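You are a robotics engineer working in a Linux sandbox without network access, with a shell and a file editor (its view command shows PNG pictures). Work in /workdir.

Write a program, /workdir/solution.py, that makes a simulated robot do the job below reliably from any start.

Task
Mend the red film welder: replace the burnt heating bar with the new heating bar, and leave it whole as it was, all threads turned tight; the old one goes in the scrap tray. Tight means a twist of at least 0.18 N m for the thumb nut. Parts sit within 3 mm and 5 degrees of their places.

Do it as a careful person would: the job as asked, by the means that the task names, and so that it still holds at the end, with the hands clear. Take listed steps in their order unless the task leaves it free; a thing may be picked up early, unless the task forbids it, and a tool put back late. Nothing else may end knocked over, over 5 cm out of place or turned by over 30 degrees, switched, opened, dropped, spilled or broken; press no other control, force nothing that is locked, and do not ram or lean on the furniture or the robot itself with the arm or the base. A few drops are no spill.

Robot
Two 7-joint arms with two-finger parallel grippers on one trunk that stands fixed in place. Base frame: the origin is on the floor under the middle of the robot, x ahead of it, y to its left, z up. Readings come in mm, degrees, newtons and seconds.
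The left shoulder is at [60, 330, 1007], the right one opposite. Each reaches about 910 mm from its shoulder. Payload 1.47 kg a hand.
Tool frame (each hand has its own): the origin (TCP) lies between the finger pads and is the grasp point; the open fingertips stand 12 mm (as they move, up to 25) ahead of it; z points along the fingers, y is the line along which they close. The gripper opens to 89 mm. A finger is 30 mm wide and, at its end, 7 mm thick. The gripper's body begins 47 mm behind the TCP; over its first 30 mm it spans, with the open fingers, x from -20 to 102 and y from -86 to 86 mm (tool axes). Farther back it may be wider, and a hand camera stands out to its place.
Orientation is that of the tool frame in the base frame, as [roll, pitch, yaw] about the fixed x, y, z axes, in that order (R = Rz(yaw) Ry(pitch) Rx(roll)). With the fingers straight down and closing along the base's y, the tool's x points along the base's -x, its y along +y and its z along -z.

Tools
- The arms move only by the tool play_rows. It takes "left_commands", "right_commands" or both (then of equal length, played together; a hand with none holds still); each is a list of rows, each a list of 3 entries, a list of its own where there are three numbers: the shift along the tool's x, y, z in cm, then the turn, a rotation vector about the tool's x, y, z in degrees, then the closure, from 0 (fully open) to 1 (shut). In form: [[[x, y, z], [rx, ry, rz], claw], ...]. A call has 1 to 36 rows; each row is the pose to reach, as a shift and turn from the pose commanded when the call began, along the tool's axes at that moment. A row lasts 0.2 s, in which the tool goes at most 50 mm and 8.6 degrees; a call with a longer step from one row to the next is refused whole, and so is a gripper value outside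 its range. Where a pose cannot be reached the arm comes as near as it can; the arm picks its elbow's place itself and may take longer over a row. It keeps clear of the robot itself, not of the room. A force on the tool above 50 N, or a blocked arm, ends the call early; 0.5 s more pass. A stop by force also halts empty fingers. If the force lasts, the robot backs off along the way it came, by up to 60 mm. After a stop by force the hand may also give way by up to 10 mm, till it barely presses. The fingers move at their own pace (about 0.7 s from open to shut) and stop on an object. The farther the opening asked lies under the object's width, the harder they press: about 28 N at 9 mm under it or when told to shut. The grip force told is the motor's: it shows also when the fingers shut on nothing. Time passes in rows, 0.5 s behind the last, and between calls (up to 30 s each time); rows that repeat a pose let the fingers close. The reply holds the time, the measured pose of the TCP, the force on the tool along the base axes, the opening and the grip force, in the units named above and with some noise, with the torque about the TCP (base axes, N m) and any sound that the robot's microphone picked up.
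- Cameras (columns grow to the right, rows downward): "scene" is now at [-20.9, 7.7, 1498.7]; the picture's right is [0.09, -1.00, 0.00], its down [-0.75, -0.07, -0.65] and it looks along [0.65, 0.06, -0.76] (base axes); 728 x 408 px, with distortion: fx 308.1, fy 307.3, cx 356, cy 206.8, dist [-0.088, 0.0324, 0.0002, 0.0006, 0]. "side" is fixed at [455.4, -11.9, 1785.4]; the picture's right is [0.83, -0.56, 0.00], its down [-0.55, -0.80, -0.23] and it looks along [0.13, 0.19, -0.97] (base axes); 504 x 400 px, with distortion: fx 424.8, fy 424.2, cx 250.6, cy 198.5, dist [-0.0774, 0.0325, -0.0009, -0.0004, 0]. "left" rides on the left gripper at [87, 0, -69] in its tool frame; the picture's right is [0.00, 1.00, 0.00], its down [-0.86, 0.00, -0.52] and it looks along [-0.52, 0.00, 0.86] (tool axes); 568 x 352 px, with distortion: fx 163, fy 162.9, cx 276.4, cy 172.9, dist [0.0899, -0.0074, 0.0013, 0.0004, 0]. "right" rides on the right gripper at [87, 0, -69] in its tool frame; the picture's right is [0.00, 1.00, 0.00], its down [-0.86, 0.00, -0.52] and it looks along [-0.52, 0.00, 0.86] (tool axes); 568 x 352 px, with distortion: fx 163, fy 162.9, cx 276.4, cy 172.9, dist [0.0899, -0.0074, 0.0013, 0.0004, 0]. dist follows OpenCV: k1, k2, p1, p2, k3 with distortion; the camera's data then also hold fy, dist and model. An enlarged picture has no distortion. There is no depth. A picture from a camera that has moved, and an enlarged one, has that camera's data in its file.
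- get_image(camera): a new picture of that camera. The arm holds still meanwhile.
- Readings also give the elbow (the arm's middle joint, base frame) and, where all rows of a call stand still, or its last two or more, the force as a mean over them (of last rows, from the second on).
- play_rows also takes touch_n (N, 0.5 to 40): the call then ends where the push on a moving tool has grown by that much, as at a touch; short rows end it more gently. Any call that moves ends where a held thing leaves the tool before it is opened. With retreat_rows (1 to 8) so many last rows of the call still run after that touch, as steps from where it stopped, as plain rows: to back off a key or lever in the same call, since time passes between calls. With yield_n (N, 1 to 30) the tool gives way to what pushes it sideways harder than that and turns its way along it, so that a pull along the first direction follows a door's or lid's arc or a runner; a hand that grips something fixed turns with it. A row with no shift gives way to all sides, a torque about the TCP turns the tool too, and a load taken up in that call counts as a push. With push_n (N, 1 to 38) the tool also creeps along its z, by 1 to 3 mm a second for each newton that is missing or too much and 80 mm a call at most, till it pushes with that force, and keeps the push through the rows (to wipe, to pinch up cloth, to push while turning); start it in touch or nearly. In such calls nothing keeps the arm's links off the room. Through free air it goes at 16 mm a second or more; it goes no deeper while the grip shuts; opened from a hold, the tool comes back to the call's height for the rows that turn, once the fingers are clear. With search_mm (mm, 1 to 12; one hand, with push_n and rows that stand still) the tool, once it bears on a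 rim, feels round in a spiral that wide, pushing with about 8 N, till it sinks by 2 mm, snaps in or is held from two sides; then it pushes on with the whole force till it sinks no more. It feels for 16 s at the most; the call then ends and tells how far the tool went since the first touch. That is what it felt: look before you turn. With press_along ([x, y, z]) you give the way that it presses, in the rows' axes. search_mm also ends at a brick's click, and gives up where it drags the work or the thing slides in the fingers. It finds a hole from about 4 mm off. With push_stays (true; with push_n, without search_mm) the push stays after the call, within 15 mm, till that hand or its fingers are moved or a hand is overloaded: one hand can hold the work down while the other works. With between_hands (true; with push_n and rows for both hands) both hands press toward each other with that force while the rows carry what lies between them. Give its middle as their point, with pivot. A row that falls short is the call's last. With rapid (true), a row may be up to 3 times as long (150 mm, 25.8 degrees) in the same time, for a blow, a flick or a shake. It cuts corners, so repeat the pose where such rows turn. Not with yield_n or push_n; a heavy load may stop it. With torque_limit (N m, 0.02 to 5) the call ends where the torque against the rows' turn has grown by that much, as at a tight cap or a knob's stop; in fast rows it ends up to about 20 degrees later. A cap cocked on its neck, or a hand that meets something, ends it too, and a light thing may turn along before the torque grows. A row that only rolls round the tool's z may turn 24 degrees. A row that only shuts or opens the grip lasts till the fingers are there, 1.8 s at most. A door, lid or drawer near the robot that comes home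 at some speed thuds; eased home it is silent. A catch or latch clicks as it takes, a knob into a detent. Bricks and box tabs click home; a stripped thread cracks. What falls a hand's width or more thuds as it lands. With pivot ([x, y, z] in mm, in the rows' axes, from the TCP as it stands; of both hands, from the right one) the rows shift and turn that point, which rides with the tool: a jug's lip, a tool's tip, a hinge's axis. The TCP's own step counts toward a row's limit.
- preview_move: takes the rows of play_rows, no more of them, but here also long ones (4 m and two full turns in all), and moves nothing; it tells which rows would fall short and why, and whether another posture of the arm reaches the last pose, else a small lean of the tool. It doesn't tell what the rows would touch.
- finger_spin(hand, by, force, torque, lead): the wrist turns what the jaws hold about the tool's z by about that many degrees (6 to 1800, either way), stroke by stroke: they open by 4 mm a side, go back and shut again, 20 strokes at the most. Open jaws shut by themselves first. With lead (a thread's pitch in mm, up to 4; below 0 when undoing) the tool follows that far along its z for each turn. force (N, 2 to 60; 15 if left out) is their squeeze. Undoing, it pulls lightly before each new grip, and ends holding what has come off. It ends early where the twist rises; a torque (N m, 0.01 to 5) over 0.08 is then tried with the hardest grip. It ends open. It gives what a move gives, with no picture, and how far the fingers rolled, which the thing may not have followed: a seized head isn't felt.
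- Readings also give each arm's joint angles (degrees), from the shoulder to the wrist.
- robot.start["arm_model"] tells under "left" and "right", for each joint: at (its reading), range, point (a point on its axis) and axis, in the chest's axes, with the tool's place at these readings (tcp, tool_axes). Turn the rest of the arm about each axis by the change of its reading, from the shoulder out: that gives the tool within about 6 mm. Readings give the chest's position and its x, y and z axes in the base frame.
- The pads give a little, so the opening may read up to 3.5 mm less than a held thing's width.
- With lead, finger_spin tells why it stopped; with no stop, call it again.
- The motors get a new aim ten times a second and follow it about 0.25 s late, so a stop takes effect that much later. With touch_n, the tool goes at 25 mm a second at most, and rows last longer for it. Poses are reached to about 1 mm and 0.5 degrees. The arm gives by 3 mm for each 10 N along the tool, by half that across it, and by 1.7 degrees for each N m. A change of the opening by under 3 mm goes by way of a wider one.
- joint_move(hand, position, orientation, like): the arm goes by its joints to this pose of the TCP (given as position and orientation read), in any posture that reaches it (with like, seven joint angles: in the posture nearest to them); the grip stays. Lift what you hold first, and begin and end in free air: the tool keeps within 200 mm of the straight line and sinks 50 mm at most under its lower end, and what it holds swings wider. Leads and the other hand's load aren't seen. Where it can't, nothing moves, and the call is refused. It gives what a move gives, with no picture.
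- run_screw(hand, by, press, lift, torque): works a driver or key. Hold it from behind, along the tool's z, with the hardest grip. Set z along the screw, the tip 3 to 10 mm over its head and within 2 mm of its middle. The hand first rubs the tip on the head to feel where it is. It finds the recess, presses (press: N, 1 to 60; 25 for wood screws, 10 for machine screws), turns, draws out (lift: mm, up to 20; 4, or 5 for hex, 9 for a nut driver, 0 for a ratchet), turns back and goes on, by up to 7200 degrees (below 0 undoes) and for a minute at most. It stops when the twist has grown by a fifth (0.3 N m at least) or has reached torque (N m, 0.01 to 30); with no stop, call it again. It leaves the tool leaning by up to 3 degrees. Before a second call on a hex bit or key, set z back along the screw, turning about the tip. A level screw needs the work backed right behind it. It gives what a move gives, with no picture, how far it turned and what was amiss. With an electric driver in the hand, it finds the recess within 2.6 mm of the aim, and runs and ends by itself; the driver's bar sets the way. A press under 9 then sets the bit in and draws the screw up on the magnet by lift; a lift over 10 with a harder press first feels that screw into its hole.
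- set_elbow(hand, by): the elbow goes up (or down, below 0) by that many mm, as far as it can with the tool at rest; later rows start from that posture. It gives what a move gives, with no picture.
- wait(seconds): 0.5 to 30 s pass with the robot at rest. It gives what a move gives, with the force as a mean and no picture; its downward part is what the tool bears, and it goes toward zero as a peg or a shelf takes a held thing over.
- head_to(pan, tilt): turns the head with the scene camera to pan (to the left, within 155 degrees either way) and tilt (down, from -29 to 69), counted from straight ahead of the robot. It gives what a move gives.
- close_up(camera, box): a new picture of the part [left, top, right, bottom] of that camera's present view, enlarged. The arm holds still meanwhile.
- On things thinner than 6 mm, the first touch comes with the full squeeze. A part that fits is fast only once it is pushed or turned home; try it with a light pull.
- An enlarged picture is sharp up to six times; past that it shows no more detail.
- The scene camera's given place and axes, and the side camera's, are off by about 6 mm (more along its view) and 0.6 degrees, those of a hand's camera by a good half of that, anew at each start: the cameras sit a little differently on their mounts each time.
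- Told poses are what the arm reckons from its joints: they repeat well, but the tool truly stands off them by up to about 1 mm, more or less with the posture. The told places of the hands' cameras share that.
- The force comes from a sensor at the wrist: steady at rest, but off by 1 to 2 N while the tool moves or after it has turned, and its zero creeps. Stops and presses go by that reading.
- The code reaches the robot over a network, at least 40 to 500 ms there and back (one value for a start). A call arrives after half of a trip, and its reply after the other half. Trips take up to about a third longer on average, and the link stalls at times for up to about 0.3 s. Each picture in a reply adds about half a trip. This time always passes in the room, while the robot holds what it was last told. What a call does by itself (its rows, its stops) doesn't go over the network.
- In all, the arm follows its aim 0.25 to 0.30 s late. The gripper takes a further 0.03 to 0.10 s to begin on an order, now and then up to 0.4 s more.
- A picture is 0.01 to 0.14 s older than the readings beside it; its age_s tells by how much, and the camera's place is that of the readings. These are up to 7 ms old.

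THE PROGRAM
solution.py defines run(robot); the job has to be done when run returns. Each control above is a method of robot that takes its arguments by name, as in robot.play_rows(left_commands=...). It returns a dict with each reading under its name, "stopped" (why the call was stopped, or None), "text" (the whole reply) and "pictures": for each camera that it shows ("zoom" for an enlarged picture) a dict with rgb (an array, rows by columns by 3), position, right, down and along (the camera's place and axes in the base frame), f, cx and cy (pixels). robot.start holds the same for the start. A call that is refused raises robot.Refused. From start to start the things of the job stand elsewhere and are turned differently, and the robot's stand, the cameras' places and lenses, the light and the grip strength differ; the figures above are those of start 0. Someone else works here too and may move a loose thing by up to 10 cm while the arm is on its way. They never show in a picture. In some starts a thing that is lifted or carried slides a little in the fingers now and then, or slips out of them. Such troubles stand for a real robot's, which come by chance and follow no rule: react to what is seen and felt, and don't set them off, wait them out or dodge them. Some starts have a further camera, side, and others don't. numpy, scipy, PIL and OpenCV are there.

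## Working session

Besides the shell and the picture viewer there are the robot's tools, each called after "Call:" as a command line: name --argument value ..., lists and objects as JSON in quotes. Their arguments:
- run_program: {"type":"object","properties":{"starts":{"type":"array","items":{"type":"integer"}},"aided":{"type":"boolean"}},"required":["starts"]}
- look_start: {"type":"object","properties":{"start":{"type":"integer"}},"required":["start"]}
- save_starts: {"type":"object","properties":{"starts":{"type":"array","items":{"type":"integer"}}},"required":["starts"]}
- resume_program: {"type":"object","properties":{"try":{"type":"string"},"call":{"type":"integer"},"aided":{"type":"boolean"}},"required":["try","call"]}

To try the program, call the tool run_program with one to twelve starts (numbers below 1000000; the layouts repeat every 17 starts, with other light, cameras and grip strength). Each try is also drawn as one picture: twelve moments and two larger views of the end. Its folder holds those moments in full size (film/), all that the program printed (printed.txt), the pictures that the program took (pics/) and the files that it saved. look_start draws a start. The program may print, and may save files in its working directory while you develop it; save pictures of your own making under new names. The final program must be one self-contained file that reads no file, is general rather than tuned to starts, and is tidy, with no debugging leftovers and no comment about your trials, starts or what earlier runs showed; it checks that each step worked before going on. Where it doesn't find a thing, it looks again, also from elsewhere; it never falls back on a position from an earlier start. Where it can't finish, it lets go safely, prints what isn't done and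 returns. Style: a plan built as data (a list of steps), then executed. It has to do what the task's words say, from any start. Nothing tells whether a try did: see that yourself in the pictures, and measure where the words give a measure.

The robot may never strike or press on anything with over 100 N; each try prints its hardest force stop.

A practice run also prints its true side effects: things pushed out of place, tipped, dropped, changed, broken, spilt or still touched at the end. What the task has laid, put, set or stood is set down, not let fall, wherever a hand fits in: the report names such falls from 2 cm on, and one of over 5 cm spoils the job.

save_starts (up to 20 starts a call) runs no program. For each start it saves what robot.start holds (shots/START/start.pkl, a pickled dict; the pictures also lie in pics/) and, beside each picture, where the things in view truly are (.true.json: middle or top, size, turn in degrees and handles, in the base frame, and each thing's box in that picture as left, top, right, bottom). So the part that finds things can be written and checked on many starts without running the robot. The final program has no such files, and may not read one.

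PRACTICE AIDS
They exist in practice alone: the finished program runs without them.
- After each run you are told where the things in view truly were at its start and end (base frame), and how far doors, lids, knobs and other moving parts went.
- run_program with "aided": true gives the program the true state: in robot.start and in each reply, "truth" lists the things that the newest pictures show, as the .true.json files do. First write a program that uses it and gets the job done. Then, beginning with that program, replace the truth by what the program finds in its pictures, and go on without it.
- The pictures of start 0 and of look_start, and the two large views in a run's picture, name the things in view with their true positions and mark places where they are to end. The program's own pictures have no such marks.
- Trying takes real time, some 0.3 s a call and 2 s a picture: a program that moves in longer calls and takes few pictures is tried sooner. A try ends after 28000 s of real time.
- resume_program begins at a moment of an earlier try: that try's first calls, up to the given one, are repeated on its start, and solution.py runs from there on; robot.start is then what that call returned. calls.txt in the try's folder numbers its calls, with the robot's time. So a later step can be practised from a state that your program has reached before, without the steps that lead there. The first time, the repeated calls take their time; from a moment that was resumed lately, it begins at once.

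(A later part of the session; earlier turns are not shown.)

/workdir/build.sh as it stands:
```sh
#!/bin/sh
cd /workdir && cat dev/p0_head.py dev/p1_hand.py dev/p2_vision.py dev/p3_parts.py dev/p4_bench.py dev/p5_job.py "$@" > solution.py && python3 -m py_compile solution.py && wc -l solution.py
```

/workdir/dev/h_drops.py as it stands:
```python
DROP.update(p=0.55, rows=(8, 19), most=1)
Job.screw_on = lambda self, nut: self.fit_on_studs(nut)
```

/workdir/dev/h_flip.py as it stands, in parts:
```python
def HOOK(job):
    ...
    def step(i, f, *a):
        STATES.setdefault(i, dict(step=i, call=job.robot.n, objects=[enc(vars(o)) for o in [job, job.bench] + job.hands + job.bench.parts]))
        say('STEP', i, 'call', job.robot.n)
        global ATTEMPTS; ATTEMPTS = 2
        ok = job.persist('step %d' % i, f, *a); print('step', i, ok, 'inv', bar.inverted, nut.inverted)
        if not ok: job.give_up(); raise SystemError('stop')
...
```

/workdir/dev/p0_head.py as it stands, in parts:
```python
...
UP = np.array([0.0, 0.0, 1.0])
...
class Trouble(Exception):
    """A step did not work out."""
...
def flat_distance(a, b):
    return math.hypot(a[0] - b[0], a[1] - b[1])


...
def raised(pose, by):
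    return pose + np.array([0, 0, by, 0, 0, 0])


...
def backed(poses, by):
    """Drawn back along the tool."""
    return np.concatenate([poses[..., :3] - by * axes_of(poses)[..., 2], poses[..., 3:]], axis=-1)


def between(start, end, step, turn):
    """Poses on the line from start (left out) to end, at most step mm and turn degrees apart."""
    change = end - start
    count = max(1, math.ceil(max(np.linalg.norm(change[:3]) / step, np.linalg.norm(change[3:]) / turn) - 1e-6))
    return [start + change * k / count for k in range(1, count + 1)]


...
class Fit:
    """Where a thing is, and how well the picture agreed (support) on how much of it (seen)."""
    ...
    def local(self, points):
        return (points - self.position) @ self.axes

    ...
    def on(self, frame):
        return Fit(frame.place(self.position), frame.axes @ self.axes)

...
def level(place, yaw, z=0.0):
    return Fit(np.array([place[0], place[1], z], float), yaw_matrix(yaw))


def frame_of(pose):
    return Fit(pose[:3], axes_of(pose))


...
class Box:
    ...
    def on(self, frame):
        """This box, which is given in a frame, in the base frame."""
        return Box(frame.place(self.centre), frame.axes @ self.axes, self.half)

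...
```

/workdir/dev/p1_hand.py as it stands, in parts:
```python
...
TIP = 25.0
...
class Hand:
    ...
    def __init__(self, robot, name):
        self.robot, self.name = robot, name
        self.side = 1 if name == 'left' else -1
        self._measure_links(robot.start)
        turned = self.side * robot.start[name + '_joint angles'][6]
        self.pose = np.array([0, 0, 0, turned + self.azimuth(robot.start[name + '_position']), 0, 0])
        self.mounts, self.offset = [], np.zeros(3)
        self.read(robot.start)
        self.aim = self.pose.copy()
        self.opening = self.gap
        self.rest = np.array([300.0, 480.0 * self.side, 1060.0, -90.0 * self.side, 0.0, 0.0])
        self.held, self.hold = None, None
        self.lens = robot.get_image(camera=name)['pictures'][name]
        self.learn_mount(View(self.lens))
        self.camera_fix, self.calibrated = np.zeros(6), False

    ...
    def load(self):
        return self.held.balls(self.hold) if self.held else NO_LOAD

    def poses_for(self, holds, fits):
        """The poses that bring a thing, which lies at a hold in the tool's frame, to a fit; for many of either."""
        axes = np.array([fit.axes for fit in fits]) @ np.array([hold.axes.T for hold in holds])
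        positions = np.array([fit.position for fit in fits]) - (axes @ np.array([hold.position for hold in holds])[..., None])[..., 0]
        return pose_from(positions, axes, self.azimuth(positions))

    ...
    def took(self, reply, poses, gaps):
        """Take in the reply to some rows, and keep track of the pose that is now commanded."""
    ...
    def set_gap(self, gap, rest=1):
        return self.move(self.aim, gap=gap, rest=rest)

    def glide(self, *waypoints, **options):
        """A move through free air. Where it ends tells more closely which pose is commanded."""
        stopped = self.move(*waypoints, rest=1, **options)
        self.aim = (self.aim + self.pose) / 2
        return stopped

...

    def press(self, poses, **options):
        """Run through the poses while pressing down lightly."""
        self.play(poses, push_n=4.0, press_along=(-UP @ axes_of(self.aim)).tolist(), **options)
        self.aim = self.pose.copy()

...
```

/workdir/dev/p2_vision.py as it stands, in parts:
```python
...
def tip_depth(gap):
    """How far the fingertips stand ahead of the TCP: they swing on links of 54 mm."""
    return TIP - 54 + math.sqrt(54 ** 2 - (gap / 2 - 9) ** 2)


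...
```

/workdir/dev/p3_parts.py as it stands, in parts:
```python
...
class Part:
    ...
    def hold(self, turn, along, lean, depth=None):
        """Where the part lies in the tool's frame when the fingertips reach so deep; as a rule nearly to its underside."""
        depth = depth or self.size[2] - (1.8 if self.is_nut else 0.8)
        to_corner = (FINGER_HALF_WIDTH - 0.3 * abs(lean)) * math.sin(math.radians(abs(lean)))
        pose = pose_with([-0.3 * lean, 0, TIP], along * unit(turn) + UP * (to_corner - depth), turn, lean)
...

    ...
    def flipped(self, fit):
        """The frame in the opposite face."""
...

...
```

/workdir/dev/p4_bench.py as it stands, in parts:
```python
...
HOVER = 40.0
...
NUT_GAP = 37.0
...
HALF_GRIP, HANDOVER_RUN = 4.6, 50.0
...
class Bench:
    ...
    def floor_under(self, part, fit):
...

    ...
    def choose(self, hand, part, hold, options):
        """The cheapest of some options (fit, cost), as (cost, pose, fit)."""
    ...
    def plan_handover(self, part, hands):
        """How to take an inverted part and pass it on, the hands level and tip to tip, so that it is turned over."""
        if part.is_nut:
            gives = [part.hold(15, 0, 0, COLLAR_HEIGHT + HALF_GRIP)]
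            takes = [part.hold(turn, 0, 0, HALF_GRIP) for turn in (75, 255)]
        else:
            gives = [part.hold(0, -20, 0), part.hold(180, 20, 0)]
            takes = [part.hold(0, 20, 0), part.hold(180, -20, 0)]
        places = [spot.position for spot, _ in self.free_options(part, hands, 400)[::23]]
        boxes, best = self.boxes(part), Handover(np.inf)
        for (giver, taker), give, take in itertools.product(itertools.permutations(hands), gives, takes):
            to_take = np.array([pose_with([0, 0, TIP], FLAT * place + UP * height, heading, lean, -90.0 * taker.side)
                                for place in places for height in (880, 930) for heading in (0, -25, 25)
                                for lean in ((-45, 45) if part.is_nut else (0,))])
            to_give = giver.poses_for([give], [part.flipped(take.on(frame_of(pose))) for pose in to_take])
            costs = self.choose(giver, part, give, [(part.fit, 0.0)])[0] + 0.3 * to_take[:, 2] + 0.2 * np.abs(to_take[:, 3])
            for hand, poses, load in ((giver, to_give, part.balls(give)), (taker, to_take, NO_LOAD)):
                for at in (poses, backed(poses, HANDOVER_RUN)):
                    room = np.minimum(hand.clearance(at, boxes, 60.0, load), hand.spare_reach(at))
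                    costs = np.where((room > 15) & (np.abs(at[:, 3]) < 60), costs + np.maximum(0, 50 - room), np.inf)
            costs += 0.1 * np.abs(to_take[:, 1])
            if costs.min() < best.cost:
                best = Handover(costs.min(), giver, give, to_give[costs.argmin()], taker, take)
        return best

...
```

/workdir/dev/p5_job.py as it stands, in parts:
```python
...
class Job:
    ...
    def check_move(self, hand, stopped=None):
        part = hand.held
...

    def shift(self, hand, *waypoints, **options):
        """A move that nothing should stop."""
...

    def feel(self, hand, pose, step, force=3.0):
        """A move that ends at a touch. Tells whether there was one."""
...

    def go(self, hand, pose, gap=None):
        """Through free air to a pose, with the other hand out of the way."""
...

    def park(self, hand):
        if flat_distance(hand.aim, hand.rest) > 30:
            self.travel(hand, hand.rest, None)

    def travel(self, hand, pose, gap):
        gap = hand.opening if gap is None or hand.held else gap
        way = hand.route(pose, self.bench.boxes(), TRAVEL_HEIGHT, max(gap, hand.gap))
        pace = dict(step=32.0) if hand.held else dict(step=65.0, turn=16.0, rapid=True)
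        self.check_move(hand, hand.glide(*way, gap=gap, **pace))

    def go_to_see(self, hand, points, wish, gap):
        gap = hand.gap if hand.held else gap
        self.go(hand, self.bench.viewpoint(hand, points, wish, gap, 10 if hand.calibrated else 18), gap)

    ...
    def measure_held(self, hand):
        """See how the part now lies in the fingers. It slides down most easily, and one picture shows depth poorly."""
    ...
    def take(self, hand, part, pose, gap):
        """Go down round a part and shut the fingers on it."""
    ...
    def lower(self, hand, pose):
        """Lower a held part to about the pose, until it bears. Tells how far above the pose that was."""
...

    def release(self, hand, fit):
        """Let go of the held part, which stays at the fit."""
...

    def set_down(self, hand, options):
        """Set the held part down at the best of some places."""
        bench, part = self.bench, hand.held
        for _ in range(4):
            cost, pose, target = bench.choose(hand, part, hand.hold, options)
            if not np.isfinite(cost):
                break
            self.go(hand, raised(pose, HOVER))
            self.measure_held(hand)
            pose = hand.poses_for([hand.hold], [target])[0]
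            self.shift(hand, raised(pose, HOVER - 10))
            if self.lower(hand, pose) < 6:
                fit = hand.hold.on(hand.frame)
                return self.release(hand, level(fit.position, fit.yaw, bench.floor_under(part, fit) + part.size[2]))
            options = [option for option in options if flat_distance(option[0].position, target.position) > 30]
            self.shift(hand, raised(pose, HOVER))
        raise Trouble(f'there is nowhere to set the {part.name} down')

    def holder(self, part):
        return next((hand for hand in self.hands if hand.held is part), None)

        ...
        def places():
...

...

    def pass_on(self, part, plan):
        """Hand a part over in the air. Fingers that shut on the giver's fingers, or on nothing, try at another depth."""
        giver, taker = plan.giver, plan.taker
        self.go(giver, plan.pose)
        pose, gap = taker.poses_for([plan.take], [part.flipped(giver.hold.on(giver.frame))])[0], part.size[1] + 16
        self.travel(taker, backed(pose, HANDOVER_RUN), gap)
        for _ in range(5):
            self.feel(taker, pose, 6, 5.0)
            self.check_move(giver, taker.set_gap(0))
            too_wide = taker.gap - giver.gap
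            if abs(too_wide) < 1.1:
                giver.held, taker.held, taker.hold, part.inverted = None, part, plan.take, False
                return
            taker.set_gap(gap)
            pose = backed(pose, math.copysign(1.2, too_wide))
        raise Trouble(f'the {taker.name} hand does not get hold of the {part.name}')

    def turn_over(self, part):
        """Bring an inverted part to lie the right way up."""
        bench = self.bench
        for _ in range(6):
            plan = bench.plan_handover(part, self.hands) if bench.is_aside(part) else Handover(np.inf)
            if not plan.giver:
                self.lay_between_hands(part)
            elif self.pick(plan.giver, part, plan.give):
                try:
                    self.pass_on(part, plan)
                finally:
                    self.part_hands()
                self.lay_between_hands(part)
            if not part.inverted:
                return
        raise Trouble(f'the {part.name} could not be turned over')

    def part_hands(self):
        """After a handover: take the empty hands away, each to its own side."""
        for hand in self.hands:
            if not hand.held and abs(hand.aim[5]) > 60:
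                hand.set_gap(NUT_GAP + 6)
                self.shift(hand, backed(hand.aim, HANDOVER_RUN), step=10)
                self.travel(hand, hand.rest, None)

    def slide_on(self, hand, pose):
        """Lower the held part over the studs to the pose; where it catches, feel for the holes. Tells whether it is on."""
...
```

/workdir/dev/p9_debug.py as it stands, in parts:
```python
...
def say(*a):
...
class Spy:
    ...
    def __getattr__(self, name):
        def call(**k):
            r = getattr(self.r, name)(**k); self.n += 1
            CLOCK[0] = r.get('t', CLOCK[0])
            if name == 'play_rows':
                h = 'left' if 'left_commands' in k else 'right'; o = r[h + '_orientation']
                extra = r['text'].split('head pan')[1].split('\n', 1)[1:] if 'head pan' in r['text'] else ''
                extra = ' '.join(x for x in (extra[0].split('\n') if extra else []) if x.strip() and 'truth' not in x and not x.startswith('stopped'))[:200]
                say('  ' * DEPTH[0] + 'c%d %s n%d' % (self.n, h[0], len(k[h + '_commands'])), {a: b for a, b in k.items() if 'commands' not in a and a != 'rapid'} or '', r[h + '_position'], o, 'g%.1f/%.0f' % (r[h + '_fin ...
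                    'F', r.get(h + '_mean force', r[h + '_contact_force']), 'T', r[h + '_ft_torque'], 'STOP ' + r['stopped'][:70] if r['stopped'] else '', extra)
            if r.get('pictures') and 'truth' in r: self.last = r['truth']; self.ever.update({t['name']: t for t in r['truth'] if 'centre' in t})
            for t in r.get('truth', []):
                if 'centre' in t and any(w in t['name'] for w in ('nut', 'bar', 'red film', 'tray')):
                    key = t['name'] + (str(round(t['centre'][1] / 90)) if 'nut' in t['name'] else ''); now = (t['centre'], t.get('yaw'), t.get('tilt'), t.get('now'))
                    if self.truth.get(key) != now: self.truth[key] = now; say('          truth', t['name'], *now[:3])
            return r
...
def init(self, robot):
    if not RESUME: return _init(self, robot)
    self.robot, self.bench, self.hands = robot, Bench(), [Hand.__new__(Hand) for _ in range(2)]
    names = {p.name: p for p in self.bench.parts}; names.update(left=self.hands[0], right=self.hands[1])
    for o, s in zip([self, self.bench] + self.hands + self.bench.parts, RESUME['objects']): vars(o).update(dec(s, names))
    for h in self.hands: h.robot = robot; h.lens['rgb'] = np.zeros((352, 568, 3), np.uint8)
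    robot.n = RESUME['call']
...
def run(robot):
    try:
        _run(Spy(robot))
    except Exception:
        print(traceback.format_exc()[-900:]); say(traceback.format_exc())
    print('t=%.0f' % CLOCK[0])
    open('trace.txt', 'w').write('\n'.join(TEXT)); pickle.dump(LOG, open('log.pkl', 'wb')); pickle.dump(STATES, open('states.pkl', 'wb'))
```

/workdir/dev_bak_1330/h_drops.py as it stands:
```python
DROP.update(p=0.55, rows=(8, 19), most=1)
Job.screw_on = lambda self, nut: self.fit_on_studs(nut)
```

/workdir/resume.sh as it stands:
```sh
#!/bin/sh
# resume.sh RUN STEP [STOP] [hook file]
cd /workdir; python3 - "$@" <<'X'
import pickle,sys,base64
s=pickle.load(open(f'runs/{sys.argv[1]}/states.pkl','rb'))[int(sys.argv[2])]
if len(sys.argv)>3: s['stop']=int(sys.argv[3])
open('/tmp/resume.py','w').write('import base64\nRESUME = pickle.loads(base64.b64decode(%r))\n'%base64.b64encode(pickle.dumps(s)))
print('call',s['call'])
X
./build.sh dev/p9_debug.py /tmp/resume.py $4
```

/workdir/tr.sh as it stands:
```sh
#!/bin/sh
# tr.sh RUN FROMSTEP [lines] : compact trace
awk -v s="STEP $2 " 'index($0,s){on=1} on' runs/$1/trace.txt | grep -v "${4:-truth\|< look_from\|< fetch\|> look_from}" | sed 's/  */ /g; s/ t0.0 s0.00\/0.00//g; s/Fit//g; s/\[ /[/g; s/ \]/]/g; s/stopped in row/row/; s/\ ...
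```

```bash
cd /workdir && grep " c178 \| c180 \| c182 " runs/024_start3/trace.txt | cut -c1-420; ls runs/024_start3; grep -n "^17[0-9]\|^ *17[0-9]" runs/024_start3/calls.txt | cut -c1-200 | head; python3 - <<'E'
import pickle,numpy as np
s=pickle.load(open('/workdir/shots/3/start.pkl','rb'))
m=s['arm_model']['right']
for k,v in m.items(): print(k,np.round(v,2).tolist())
E
```

```text
  413.6     c178 r n14  [553.1, 108.1, 823.8] [-161.6, 9.1, 13.0] g26.6/27 F [0.2, -0.5, -0.6] T [0.08, 0.05, -0.02]  
  415.6     c180 r n3  [553.7, 107.1, 822.9] [-162.4, 8.5, 12.9] g26.6/28 F [0.0, -0.5, -0.2] T [0.06, 0.02, -0.02]  
  418.4       c182 r n36 {'touch_n': 3.0} [554.5, 104.6, 818.1] [-164.0, 7.6, 12.7] g26.6/28 F [0.2, 0.0, -0.1] T [0.0, 0.03, 0.0]  
calls.txt
film
film.png
log.pkl
pics
printed.txt
solution.py
states.pkl
trace.txt
170:170 395.1 s play_rows
171:171 398.4 s play_rows
172:172 401.2 s play_rows
173:173 403.8 s play_rows
174:174 405.2 s play_rows
175:175 406.4 s play_rows
176:176 408.0 s play_rows
177:177 410.6 s play_rows
178:178 413.6 s play_rows
179:179 413.7 s close_up
at [37.25, -8.06, 3.71, 110.57, 0.5, 77.55, -139.2]
range [[-175.0, 175.0], [-116.0, 118.0], [-175.0, 175.0], [-3.0, 181.0], [-175.0, 175.0], [-95.0, 178.0], [-175.0, 175.0]]
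point [[60.0, -330.0, 0.0], [60.0, -330.0, 0.0], [27.3, -354.9, 290.1], [66.5, -320.8, 297.5], [331.8, -90.7, 298.8], [331.8, -90.7, 298.8], [389.3, -41.1, 201.7]]
axis [[0.0, 0.0, 1.0], [-0.61, 0.8, 0.0], [-0.11, -0.08, 0.99], [-0.66, 0.76, -0.01], [0.74, 0.64, -0.22], [-0.65, 0.76, -0.0], [-0.0, -0.0, -1.0]]Traceback (most recent call last):
  File "<stdin>", line 4, in <module>
    return _wrapfunc(a, 'round', decimals=decimals, out=out)
    return _wrapit(obj, method, *args, **kwds)
    result = getattr(arr, method)(*args, **kwds)
numpy._core._exceptions._UFuncOutputCastingError: Cannot cast ufunc 'multiply' output from dtype('float64') to dtype('bool') with casting rule 'same_kind'
```

```bash
cd /workdir && ./py <<'E'
from dev.ed import *
sub(G,"""    change = end - start
    count = max(1, math.ceil(max(np.linalg.norm(change[:3]) / step, np.linalg.norm(change[3:]) / turn) - 1e-6))
""","""    change, lean = end - start, math.radians(max(abs(start[4]), abs(end[4])))
    angle = math.sqrt(change[3:] @ change[3:] + 2 * abs(change[3] * change[5]) * math.sin(lean))
    count = max(1, math.ceil(max(np.linalg.norm(change[:3]) / step, angle / turn) - 1e-6))
""")
sub(D,"""'STOP ' + r['stopped'][:70] if r['stopped'] else '', extra)""","""'STOP ' + r['stopped'][:70] if r['stopped'] else '', extra, 'J', np.round(r[h + '_joint angles']).astype(int).tolist())""")
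sub('tr.sh',r"s/ T \[.*\] *$//",r"s/ J \[.*\] *$//; s/ T \[.*\] *$//")
sub('dev/mock.py',"[0]*6+","[0.]*6+")
E
./resume.sh 024_start3 6 8 dev/h_flip.py;  ./tr.sh 024_start0 6 3 >/dev/null; grep "STEP 6" runs/024_start0/trace.txt
```

```text
call 163
2523 solution.py
  349.9 STEP 6 call 138
```

Call:
resume_program --try "024_start3" --call 163 --aided true

```text
start 3: the program ran to its end; ended at 635 s after 140 calls; force stops 0; side effects: none; picture: runs/025_start3/film.png
truly, at the start (base frame, mm): red film welder middle [721.0, 186.0, 785.0], turned -79.0 degrees; new heating bar middle [722.0, -192.0, 754.0], turned -89.0 degrees; bar cover middle [727.0, 156.0, 796.0], turned -79.0 degrees; thumb nut middle [710.0, 250.0, 807.0], turned -79.0 degrees; thumb nut middle [744.0, 63.0, 807.0], turned -79.0 degrees; burnt heating bar middle [727.0, 156.0, 788.0], turned -79.0 degrees; scrap tray top [574.0, 349.0, 744.0], turned -89.0 degrees; film welder arm middle [687.0, 371.0, 962.0], turned to 112.0 degrees (shut 0.0, open 112.0); scrap tray middle [574.0, 349.0, 752.0], turned -89.0 degrees
truly, at the end (base frame, mm): red film welder middle [722.0, 186.0, 785.0], turned -79.0 degrees; new heating bar middle [609.0, 51.0, 744.0], turned -88.0 degrees; bar cover middle [727.0, 156.0, 796.0], turned -79.0 degrees; thumb nut middle [710.0, 250.0, 807.0], turned -79.0 degrees; thumb nut middle [695.0, -63.0, 747.0], turned 121.0 degrees; burnt heating bar middle [727.0, 156.0, 788.0], turned -79.0 degrees; scrap tray top [574.0, 349.0, 744.0], turned -89.0 degrees; film welder arm middle [687.0, 371.0, 962.0], turned to 112.0 degrees (shut 0.0, open 112.0); scrap tray middle [574.0, 349.0, 752.0], turned -89.0 degrees
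truly, parts that move: film welder arm turns from 0 (shut) to 112 (open) degrees: 112 at the start, 112 to 112 on the way, 112 at the end
step 6: row 1 steps farther than a row can; nothing moved
step 6: the outer thumb nut is not to be seen
step 6 False inv False True
 last):
  File "solution.py", line 2491, in run
    _run(Spy(robot))
    ~~~~^^^^^^^^^^^^
  File "solution.py", line 2315, in run
    if not job.persist(name, action, *parts):
           ~~~~~~~~~~~^^^^^^^^^^^^^^^^^^^^^^
  File "solution.py", line 2264, in persist
    if self.attempt(name, action, *parts):
       ~~~~~~~~~~~~^^^^^^^^^^^^^^^^^^^^^^
  File "solution.py", line 2255, in attempt
    action(*arguments)
    ~~~~~~^^^^^^^^^^^^
  File "solution.py", line 2523, in HOOK
    for i, s in list(enumerate(steps))[RESUME['step'] if RESUME else 0:RESUME.get('stop') if RESUME else None]: step(i, *s)
                                                                                                                ~~~~^^^^^^^
  File "solution.py", line 2505, in step
    if not ok: job.give_up(); raise SystemError('stop')
                              ^^^^^^^^^^^^^^^^^^^^^^^^^
SystemError: stop

t=635
```

```bash
cd /workdir; grep " c1[6-8][0-9] " runs/025_start3/trace.txt | sed 's/  */ /g; s/ F \[.*\] T \[[^]]*\]//' | cut -c1-150 | head -22
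```

```text
 387.2 c164 l n3 [551.8, 134.6, 814.4] [179.6, 0.0, -13.6] g60.5/0 J [52, 27, -32, 113, 20, 46, -6]
 388.5 c166 l n2 [550.7, 133.7, 814.2] [-179.9, 0.2, -13.0] g44.3/0 J [52, 27, -33, 113, 20, 46, -5]
 390.7 c167 l n8 {'touch_n': 6.0} [551.9, 133.9, 774.6] [-180.0, 0.2, -13.0] g44.3/0 J [50, 31, -30, 114, 23, 41, -7]
 392.1 c168 l n2 [551.5, 133.9, 774.6] [-180.0, 0.2, -13.0] g26.6/28 J [50, 31, -30, 114, 23, 41, -7]
 394.3 c169 l n8 [551.7, 134.2, 806.5] [-179.9, 0.2, -13.0] g26.6/28 J [51, 28, -32, 113, 20, 45, -5]
 395.1 c170 l n1 [551.5, 134.2, 814.1] [-180.0, 0.2, -13.0] g26.6/28 J [51, 27, -32, 113, 19, 46, -5]
 398.7 c171 l n15 [552.0, 140.8, 880.2] [89.8, -45.0, 0.4] g26.6/28 J [4, 39, -13, 112, 89, 100, -106]
 401.8 c172 r n12 [554.0, 38.4, 880.1] [-90.4, 45.3, -0.1] g43.9/0 J [141, -74, -111, 111, 53, 33, -4]
 404.5 c173 r n9 {'touch_n': 5.0} [552.7, 89.8, 880.2] [-90.3, 44.8, -0.1] g43.9/0 J [148, -77, -109, 107, 56, 28, -7]
 405.9 c174 r n2 [552.7, 88.8, 879.3] [-90.5, 44.9, -0.2] g26.6/28 J [148, -76, -109, 107, 56, 28, -7]
 407.1 c175 l n2 [551.5, 140.7, 879.9] [89.7, -45.1, 0.5] g43.2/0 J [4, 39, -13, 113, 89, 100, -106]
 408.6 c176 l n5 [551.5, 190.6, 879.5] [89.8, -45.1, 0.5] g43.2/0 J [0, 40, -15, 110, 85, 104, -106]
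 411.6 c177 l n12 [300.5, 479.7, 1060.0] [179.9, 0.3, -90.1] g43.2/0 J [6, -44, -25, 134, -17, 87, -102]
 414.7 c178 r n15 [552.9, 108.3, 823.8] [-162.0, 8.9, 13.3] g26.6/28 J [176, -84, -92, 69, -66, 82, 52]
 416.6 c180 r n3 [552.5, 108.2, 823.8] [-162.4, 8.6, 13.2] g26.6/28 J [175, -84, -92, 70, -66, 82, 52]
 417.4 c181 r n10 {'touch_n': 5.0} [553.0, 107.7, 822.5] [-162.8, 8.3, 13.1] g26.6/28 J [175, -85, -91, 70, -68, 82, 52]
 419.6 c182 r n36 {'touch_n': 3.0} [554.0, 105.2, 817.8] [-164.0, 7.4, 13.0] g26.6/28 J [175, -84, -93, 71, -67, 81, 52]
 421.0 c183 r n7 [555.5, 103.6, 838.5] [-164.0, 7.4, 13.0] g26.6/28 J [175, -84, -89, 70, -69, 85, 53]
 426.4 c184 r n23 [297.0, -479.6, 1062.0] [-179.7, 0.0, 89.5] g26.6/28 J [93, -100, -28, 124, -53, 145, -38]
 428.9 c185 l n9 [510.4, 85.0, 859.8] [-180.0, 0.0, -21.6] g88.9/0 J [18, 16, 11, 116, -4, 49, 10]
 430.2 c187 l n3 [471.9, 165.7, 859.7] [179.9, 0.0, -21.6] g88.9/0 J [12, 4, 9, 132, -1, 44, 1]
 431.5 c189 l n3 [555.3, 197.2, 859.1] [179.9, 0.0, -21.6] g88.9/0 J [9, 16, 6, 116, -2, 48, -5]
```

```bash
cd /workdir && ./py <<'E'
from dev.ed import *
sub(G,'''def between(start''','''def upright_behind(poses):
    """With the fingers down, some way behind: from there the arm turns to a level pose with its elbow up."""
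    return backed(poses, 120.0) * [1, 1, 1, 1, 0, 0]


def between(start''')
sub(H,"""        self.held, self.hold = None, None
""","""        self.held, self.hold, self.rest_joints = None, None, None
""")
sub(H,'''    def press(self, poses, **options):''','''    def unwind(self):
        """At the rest pose: bring the joints back to the posture that they first had there."""
        joints = self.reply[self.name + '_joint angles']
        self.rest_joints = self.rest_joints or joints
        if np.abs(np.subtract(joints, self.rest_joints))[[1, 4, 5]].max() > 35:
            reply = self.robot.joint_move(hand=self.name, position=self.rest[:3].tolist(),
                                          orientation=[180.0, 0.0, self.rest[3]], like=self.rest_joints)
            self.took(reply, [self.rest], [self.opening])
            self.aim = self.pose.copy()

    def press(self, poses, **options):''')
sub(J,'''            self.travel(hand, hand.rest, None)

    def travel''','''            self.travel(hand, hand.rest, None)
            hand.unwind()

    def travel''')
sub(J,'''        self.check_move(hand, hand.glide(*way, gap=gap, **pace))
''','''        self.check_move(hand, hand.glide(*way, gap=gap, **pace))
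        if pose is not hand.rest and np.abs(hand.pose - pose).max() > 10:
            self.park(hand)
            raise Trouble(f'the {hand.name} arm falls short')
''')
sub(J,'''step=65.0, turn=16.0, rapid=True)

    def scene_picture''','''step=65.0, turn=16.0, rapid=True)
            hand.unwind()

    def scene_picture''')
cut(J,"    def pass_on(","    def turn_over(",'''    def feel_face(self, hand, pose, depth):
        """Touch a part with the shut fingers. Returns the pose at which they reach so deep past its face."""
        self.travel(hand, backed(pose, depth + 10), 0.0)
        if not self.feel(hand, backed(pose, depth - 7), 0.8):
            raise Trouble(f'the {hand.name} hand feels nothing')
        beyond = frame_of(pose).local(hand.pose[:3])[2]
        self.shift(hand, backed(hand.aim, 4))
        return backed(pose, tip_depth(NUT_GAP - 10) - tip_depth(0) - depth - beyond)

    def pass_on(self, part, plan):
        """Hand a part over in the air."""
        giver, taker, gap = plan.giver, plan.taker, part.size[1] + 16
        self.go(giver, upright_behind(plan.pose))
        self.travel(giver, plan.pose, None)
        pose = taker.poses_for([plan.take], [part.flipped(giver.hold.on(giver.frame))])[0]
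        self.travel(taker, upright_behind(pose), gap)
        self.travel(taker, backed(pose, HANDOVER_RUN), gap)
        pose = self.feel_face(taker, pose, HALF_GRIP) if part.is_nut else backed(pose, -1.5)
        taker.set_gap(gap)
        self.feel(taker, pose, 6, 5.0)
        self.check_move(giver, taker.set_gap(0))
        if abs(taker.gap - giver.gap) > 1.5:
            raise Trouble(f'the {taker.name} hand does not get hold of the {part.name}')
        giver.held, taker.held, taker.hold, part.inverted = None, part, plan.take, False

''')
sub(J,'''                self.shift(hand, backed(hand.aim, HANDOVER_RUN), step=10)
                self.travel(hand, hand.rest, None)
''','''                self.shift(hand, backed(hand.aim, HANDOVER_RUN), step=10)
                self.travel(hand, upright_behind(backed(hand.aim, -HANDOVER_RUN)), None)
                self.park(hand)
''')
sub(B,"for at in (poses, backed(poses, HANDOVER_RUN)):","for at in (poses, backed(poses, HANDOVER_RUN), upright_behind(poses)):")
cut(J,"    def set_down(","    def holder(",'''    def place_for(self, hand, options):
        """The pose and the place for the held part. Where fingertips stand out below it, they set down first."""
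        for rise in (0, 4, 8):
            cost, pose, target = self.bench.choose(hand, hand.held, hand.hold,
                                                   [(Fit(fit.position + UP * rise, fit.axes), cost) for fit, cost in options])
            if np.isfinite(cost):
                return pose, target
        raise Trouble(f'there is nowhere to set the {hand.held.name} down')

    def set_down(self, hand, options):
        """Set the held part down at the best of some places."""
        bench, part = self.bench, hand.held
        for _ in range(4):
            pose, target = self.place_for(hand, options)
            self.go(hand, raised(pose, HOVER))
            if hand.calibrated:
                self.measure_held(hand)
                pose = hand.poses_for([hand.hold], [target])[0]
            self.shift(hand, raised(pose, HOVER - 10))
            if self.lower(hand, pose) < (6 if hand.calibrated else 10):
                fit = hand.hold.on(hand.frame)
                return self.release(hand, level(fit.position, fit.yaw, bench.floor_under(part, fit) + part.size[2]))
            options = [option for option in options if flat_distance(option[0].position, target.position) > 30]
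            self.shift(hand, raised(pose, HOVER))
        raise Trouble(f'the {part.name} meets something wherever it is set down')

''')
sub(D,"""            if r.get('pictures') and 'truth' in r""","""            if name == 'joint_move': say('  JOINT_MOVE', k['hand'], r[k['hand'] + '_position'], r[k['hand'] + '_orientation'], r['stopped'], r[k['hand'] + '_joint angles'])
            if r.get('pictures') and 'truth' in r""")
sub(D,"""    for h in self.hands: h.robot = robot;""","""    for h in self.hands: vars(h).setdefault('rest_joints', [6, -44, -25, 134, -17, 87, -102]); h.robot = robot;""")
E
grep -h HELD runs/024_*/trace.txt | cut -c1-120; ./resume.sh 024_start3 6 10 dev/h_flip.py
```

```text
  137.6 HELD new  change [-0.6 -0.   0.3] t1.5 err [-0.8 -0.6  2.6] tilt 1.5/179
  213.1 HELD new  change [ 0.7 -0.3 -2.1] t0.2 err [-0.9 -0.6 -1.8] tilt 0.2/0
  339.8 HELD outer  change [-0.   0.1  0.2] t0.0 err [-1.5  0.8 -0.2] tilt 0.0/0
   92.3 HELD new  change [ 0.  -0.9  1.5] t4.9 err [-1.6  0.4  4.6] tilt 5.1/180
  108.0 HELD new  change [-0.   0.  -0.7] t0.6 err [0.1 0.5 1. ] tilt 0.6/180
  173.8 HELD new  change [-0.9  0.3  2. ] t1.3 err [0.  0.2 2.3] tilt 1.1/1
  377.6 HELD outer  change [-0.2  0.3  0.4] t0.0 err [-0.4  1.1 -0.8] tilt 0.3/0
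  413.6 HELD outer  change [ 0.1 -0.4 -4.6] t0.0 err [ 0.7 -2.2 -1.3] tilt 20.5/159
  638.8 HELD outer  change [ 0.1  0.  -1. ] t6.5 err [ 0.3 -1.6 -2.2] tilt 6.3/174
call 163
2561 solution.py
```

Call:
resume_program --try "024_start3" --call 163 --aided true

```text
start 3: the program ran to its end; ended at 689 s after 143 calls; force stops 0; side effects: none; picture: runs/026_start3/film.png
truly, at the start (base frame, mm): red film welder middle [721.0, 186.0, 785.0], turned -79.0 degrees; new heating bar middle [722.0, -192.0, 754.0], turned -89.0 degrees; bar cover middle [727.0, 156.0, 796.0], turned -79.0 degrees; thumb nut middle [710.0, 250.0, 807.0], turned -79.0 degrees; thumb nut middle [744.0, 63.0, 807.0], turned -79.0 degrees; burnt heating bar middle [727.0, 156.0, 788.0], turned -79.0 degrees; scrap tray top [574.0, 349.0, 744.0], turned -89.0 degrees; film welder arm middle [687.0, 371.0, 962.0], turned to 112.0 degrees (shut 0.0, open 112.0); scrap tray middle [574.0, 349.0, 752.0], turned -89.0 degrees
truly, at the end (base frame, mm): red film welder middle [722.0, 186.0, 785.0], turned -79.0 degrees; new heating bar middle [609.0, 51.0, 744.0], turned -88.0 degrees; bar cover middle [727.0, 156.0, 796.0], turned -79.0 degrees; thumb nut middle [710.0, 250.0, 807.0], turned -79.0 degrees; thumb nut middle [550.0, 154.0, 747.0], turned -28.0 degrees; burnt heating bar middle [727.0, 156.0, 788.0], turned -79.0 degrees; scrap tray top [574.0, 349.0, 744.0], turned -89.0 degrees; film welder arm middle [687.0, 371.0, 962.0], turned to 112.0 degrees (shut 0.0, open 112.0); scrap tray middle [574.0, 349.0, 752.0], turned -89.0 degrees
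truly, parts that move: film welder arm turns from 0 (shut) to 112 (open) degrees: 112 at the start, 112 to 112 on the way, 112 at the end
step 6: the right hand does not get hold of the outer thumb nut
step 6: the outer thumb nut is not to be seen
step 6 False inv False False
 last):
  File "solution.py", line 2529, in run
    _run(Spy(robot))
    ~~~~^^^^^^^^^^^^
  File "solution.py", line 2352, in run
    if not job.persist(name, action, *parts):
           ~~~~~~~~~~~^^^^^^^^^^^^^^^^^^^^^^
  File "solution.py", line 2301, in persist
    if self.attempt(name, action, *parts):
       ~~~~~~~~~~~~^^^^^^^^^^^^^^^^^^^^^^
  File "solution.py", line 2292, in attempt
    action(*arguments)
    ~~~~~~^^^^^^^^^^^^
  File "solution.py", line 2561, in HOOK
    for i, s in list(enumerate(steps))[RESUME['step'] if RESUME else 0:RESUME.get('stop') if RESUME else None]: step(i, *s)
                                                                                                                ~~~~^^^^^^^
  File "solution.py", line 2543, in step
    if not ok: job.give_up(); raise SystemError('stop')
                              ^^^^^^^^^^^^^^^^^^^^^^^^^
SystemError: stop

t=688
```

```bash
cd /workdir; grep -A24 "> pass_on" runs/026_start3/trace.txt | grep -v truth | sed 's/  */ /g; s/ T \[[^]]*\]//; s/STOP.*J/STOP J/' | cut -c1-170 | head -26
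```

```text
 395.4 > pass_on [outer thumb nut, Handover(280 left [552.08 140.5 880. 0. 45. -90. ])]
 397.2 c171 l n6 [551.4, 260.2, 879.4] [179.7, 0.1, 0.1] g26.6/28 F [-0.1, 0.1, -0.3] J [49, 15, -43, 118, 13, 52, -1]
 400.6 c172 l n14 [551.7, 140.3, 879.0] [89.9, -45.0, 0.1] g26.6/28 F [0.1, 0.2, -0.6] J [13, 41, -24, 112, 93, 106, -106]
 403.5 c173 r n10 [553.0, -31.9, 878.4] [179.9, -0.1, -0.4] g43.9/0 F [-0.2, -0.2, -0.2] J [76, 39, -56, 97, 35, 64, 10]
 405.7 c174 r n8 [553.1, 38.3, 879.6] [-90.3, 45.1, -0.4] g43.9/0 F [-0.2, 0.6, 0.3] J [32, 41, -20, 110, 111, 92, -12]
 405.7 > feel_face [right, [552.22 89.81 879.27 -0.04 -45. 89.9 ], 4.60]
 406.7 c175 r n2 [551.5, 74.0, 879.4] [-90.0, 45.1, 0.2] g0.0/22 F [-0.1, 0.6, 0.4] J [36, 43, -20, 108, 115, 90, -11]
 410.4 c176 r n22 {'touch_n': 3.0} [552.6, 83.2, 878.9] [-90.1, 45.1, 0.1] g0.0/22 F [-0.1, -0.7, -0.1] STOP J [36, 43, -19, 106, 115, 89, -11]
 411.2 c177 r n1 [552.7, 79.0, 879.5] [-90.1, 45.1, 0.1] g0.0/22 F [0.0, 0.1, 0.0] J [36, 43, -19, 107, 115, 89, -11]
 411.2 < feel_face -> [552.22 88.05 879.27 -0.04 -45. 89.9 ] 
 412.6 c178 r n2 [552.5, 79.1, 879.2] [-90.1, 45.1, 0.1] g43.9/0 F [0.04, 0.1, 0.0] J [36, 43, -19, 107, 115, 89, -11]
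 413.5 c179 r n2 {'touch_n': 5.0} [552.1, 87.3, 878.9] [-90.1, 45.1, 0.1] g43.9/0 F [-0.1, -0.2, -0.3] J [36, 43, -19, 106, 115, 88, -11]
 414.7 c180 r n2 [551.8, 86.7, 878.8] [-90.1, 45.2, 0.1] g13.7/28 F [-0.58, -0.96, -0.04] J [36, 43, -19, 106, 115, 88, -11]
 414.7 ! pass_on the right hand does not get hold of the outer thumb nut
 414.7 > part_hands []
 415.9 c181 r n2 [552.2, 87.0, 879.8] [-90.1, 45.1, 0.1] g43.2/0 F [-0.17, -0.4, -0.1] J [36, 43, -19, 106, 115, 88, -11]
 417.5 c182 r n5 [551.3, 37.6, 878.9] [-90.1, 45.2, 0.1] g43.2/0 F [0.0, 0.2, -0.1] J [32, 42, -20, 110, 111, 93, -12]
```

```bash
cd /workdir && ./py <<'E'
from dev.ed import *
sub(J,"self.feel_face(taker, pose, HALF_GRIP)","self.feel_face(taker, pose, TIP - plan.take.position[2])")
sub('dev/h_flip.py',"ATTEMPTS = 2","ATTEMPTS = 1")
E
./resume.sh 024_start3 6 10 dev/h_flip.py
```

```text
call 163
2561 solution.py
```

Call:
resume_program --try "024_start3" --call 163 --aided true

```text
start 3: the program ran to its end; ended at 755 s after 161 calls; force stops 0; side effects: none; picture: runs/027_start3/film.png
truly, at the start (base frame, mm): red film welder middle [721.0, 186.0, 785.0], turned -79.0 degrees; new heating bar middle [722.0, -192.0, 754.0], turned -89.0 degrees; bar cover middle [727.0, 156.0, 796.0], turned -79.0 degrees; thumb nut middle [710.0, 250.0, 807.0], turned -79.0 degrees; thumb nut middle [744.0, 63.0, 807.0], turned -79.0 degrees; burnt heating bar middle [727.0, 156.0, 788.0], turned -79.0 degrees; scrap tray top [574.0, 349.0, 744.0], turned -89.0 degrees; film welder arm middle [687.0, 371.0, 962.0], turned to 112.0 degrees (shut 0.0, open 112.0); scrap tray middle [574.0, 349.0, 752.0], turned -89.0 degrees
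truly, at the end (base frame, mm): red film welder middle [722.0, 186.0, 785.0], turned -80.0 degrees; new heating bar middle [609.0, 51.0, 744.0], turned -88.0 degrees; bar cover middle [727.0, 156.0, 796.0], turned -80.0 degrees; thumb nut middle [710.0, 250.0, 807.0], turned -79.0 degrees; thumb nut middle [744.0, 63.0, 807.0], turned -50.0 degrees; burnt heating bar middle [727.0, 156.0, 788.0], turned -80.0 degrees; scrap tray top [574.0, 349.0, 744.0], turned -89.0 degrees; film welder arm middle [688.0, 371.0, 962.0], turned to 112.0 degrees (shut 0.0, open 112.0); scrap tray middle [574.0, 349.0, 752.0], turned -89.0 degrees
truly, parts that move: film welder arm turns from 0 (shut) to 112 (open) degrees: 112 at the start, 112 to 112 on the way, 112 at the end
step 6 True inv False True
step 7 True inv False True
step 8 True inv False False
step 9 True inv False False
The welder is mended.
t=755
```

```bash
cd /workdir; grep "HELD\|FOUND\|JOINT_MOVE\|< lower\|< feel_face\| ! " runs/027_start3/trace.txt | sed 's/  */ /g' | cut -c1-150; grep -A42 "> tighten" runs/027_start3/trace.txt | grep -v "truth\|> nut_turned" | sed 's/  */ /g; s/ J \[.*//; s/Fit//g; s/ t0.0 s0.00\/0.00//' | cut -c1-180 | head -40
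```

```text
 412.8 < feel_face -> [552.16 92.35 880.43 -0.18 -44.9 89.8 ] 
 427.7 HELD outer change [ 0.1 -0.4 -4.7] t0.0 err [ 0.7 0.7 -5. ] tilt 0.1/180
 435.1 < lower -> -5.13 
 444.8 JOINT_MOVE right [299.4, -479.7, 1060.4] [-179.9, -0.2, 90.0] None [5.9, -44.4, -25.4, 134.3, -17.4, 87.4, -102.0]
 451.7 FOUND outer thumb nut bench [553.6 115. 747. ] y92 t0 INV true ([553.0, 114.0, 747.0], 122.0, 180)
 496.5 < feel_face -> [552.43 92.24 879.75 -0.04 -44.8 89.9 ] 
 511.0 HELD outer change [ 0.2 -0. 0.5] t0.0 err [ 0.4 -0.3 0.4] tilt 0.2/0
 517.2 < lower -> 0.14 
 535.3 HELD outer change [-0.1 0.1 0.3] t0.0 err [ 0.7 1.4 -0.1] tilt 0.1/2
 541.9 HELD outer change [-0. 0.2 -0.1] t0.0 err [ 0.4 1.3 -0.1] tilt 0.1/0
 725.9 > tighten [[left, 20, -91, 49], outer thumb nut]
 727.1 c306 l n2 [742.6, 63.2, 831.4] [179.8, -20.2, 3.3] g43.2/0 F [-0.06, -0.13, -0.04] T [0.0, -0.03, -0.01]
 727.1 #9 find [., ., ([744.68 63.72 814. ] y-102.2), 3] -> ([745.21 63.92 814.61] y-72.0 t0.0 s0.95/1.00) 
 727.1 < nut_turned -> 11.98 
 729.8 c308 l n4 [740.5, 63.2, 830.4] [179.9, -20.1, 3.3] g26.6/28 F [-0.77, 0.31, 0.04] T [-0.05, -0.01, 0.02]
 732.1 c309 l n3 {'torque_limit': 0.55} [740.6, 63.7, 830.3] [179.8, -20.1, -5.0] g27.4/28 F [-0.5, -0.2, 0.1] T [-0.02, -0.01, 0.22]
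 734.1 c310 l n2 [740.9, 63.6, 830.7] [179.8, -20.1, -5.6] g43.2/0 F [-0.08, 0.01, -0.32] T [-0.04, -0.04, -0.02]
 734.1 #10 find [., ., ([744.68 63.72 814. ] y-81.0), 3] -> ([745.48 64.03 814.89] y-49.2 t0.0 s0.96/1.00) 
 734.1 < nut_turned -> 7.20 
 736.4 c312 l n4 [740.8, 63.6, 830.8] [179.8, -20.1, -3.7] g27.4/28 F [-0.03, 0.01, 0.17] T [-0.05, -0.01, 0.0]
 738.0 c313 l n3 {'torque_limit': 0.55} [741.2, 64.2, 830.6] [179.9, -20.2, -11.9] g27.7/28 F [-0.2, -0.3, 0.0] T [0.0, -0.06, 0.29]
 739.2 c314 l n2 [741.2, 64.3, 830.6] [179.9, -20.2, -13.0] g42.8/0 F [0.02, -0.03, -0.05] T [-0.01, 0.0, -0.01]
 739.2 #11 find [., ., ([744.68 63.72 814. ] y-58.2), 3] -> ([745.08 63.87 814.4 ] y-50.3 t0.0 s0.94/1.00) 
 739.2 < nut_turned -> 1.14 
 739.2 < tighten -> True 
 740.5 c316 l n2 [741.2, 64.3, 830.6] [179.9, -20.2, -13.0] g42.8/0 F [0.1, -0.03, -0.06] T [0.0, 0.01, 0.0]
 741.7 c317 l n3 [741.3, 64.2, 870.7] [179.9, -20.2, -13.0] g42.8/0 F [-0.1, -0.1, -0.3] T [0.02, -0.02, 0.01]
 741.7 < run_down -> left cpu 1.7
 741.7 > measure_in_space [left, outer thumb nut, ([744.68 63.72 814. ] y-50.3)]
 743.1 c318 l n3 [685.1, 21.6, 919.0] [180.0, 0.0, -20.9] g88.9/0 F [0.3, -0.2, -0.2] T [0.03, 0.06, 0.01]
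 744.4 c320 l n3 [664.2, 94.0, 919.8] [180.0, -0.1, -20.9] g88.9/0 F [-0.2, -0.4, -0.3] T [0.04, -0.03, 0.01]
 745.9 c322 l n3 [728.9, 134.3, 919.2] [-179.9, 0.2, -21.3] g88.9/0 F [-0.2, -0.4, 0.2] T [0.03, -0.03, 0.0]
 745.9 #12 search_pose ([744.85 63.36 814.82] y130.4 t3.2 s0.72/0.63) cpu 6.3
 745.9 < measure_in_space -> ([744.85 63.36 814.82] y130.4 t3.2 s0.72/0.63) cpu 6.5
 745.9 STEP 9 call 323
 745.9 > clear_hands []
 755.1 c324 l n10 [299.2, 478.7, 1059.4] [179.9, 0.0, -90.1] g88.9/0 F [0.0, 0.0, -0.3] T [0.02, -0.02, 0.02]
```

```bash
cd /workdir && ./py <<'E'
from dev.ed import *
sub(J,"""            if hand.calibrated:
                self.measure_held(hand)
                pose = hand.poses_for""","""            if hand.calibrated and not part.inverted:
                self.measure_held(hand)
                pose = hand.poses_for""")
sub(D,"print(traceback.format_exc()[-900:])","print(traceback.format_exc()[-400:])")
E
rm -rf dev_bak_1530; cp -r dev dev_bak_1530; ./build.sh dev/p9_debug.py dev/h_drops.py
```

```text
2535 solution.py
```

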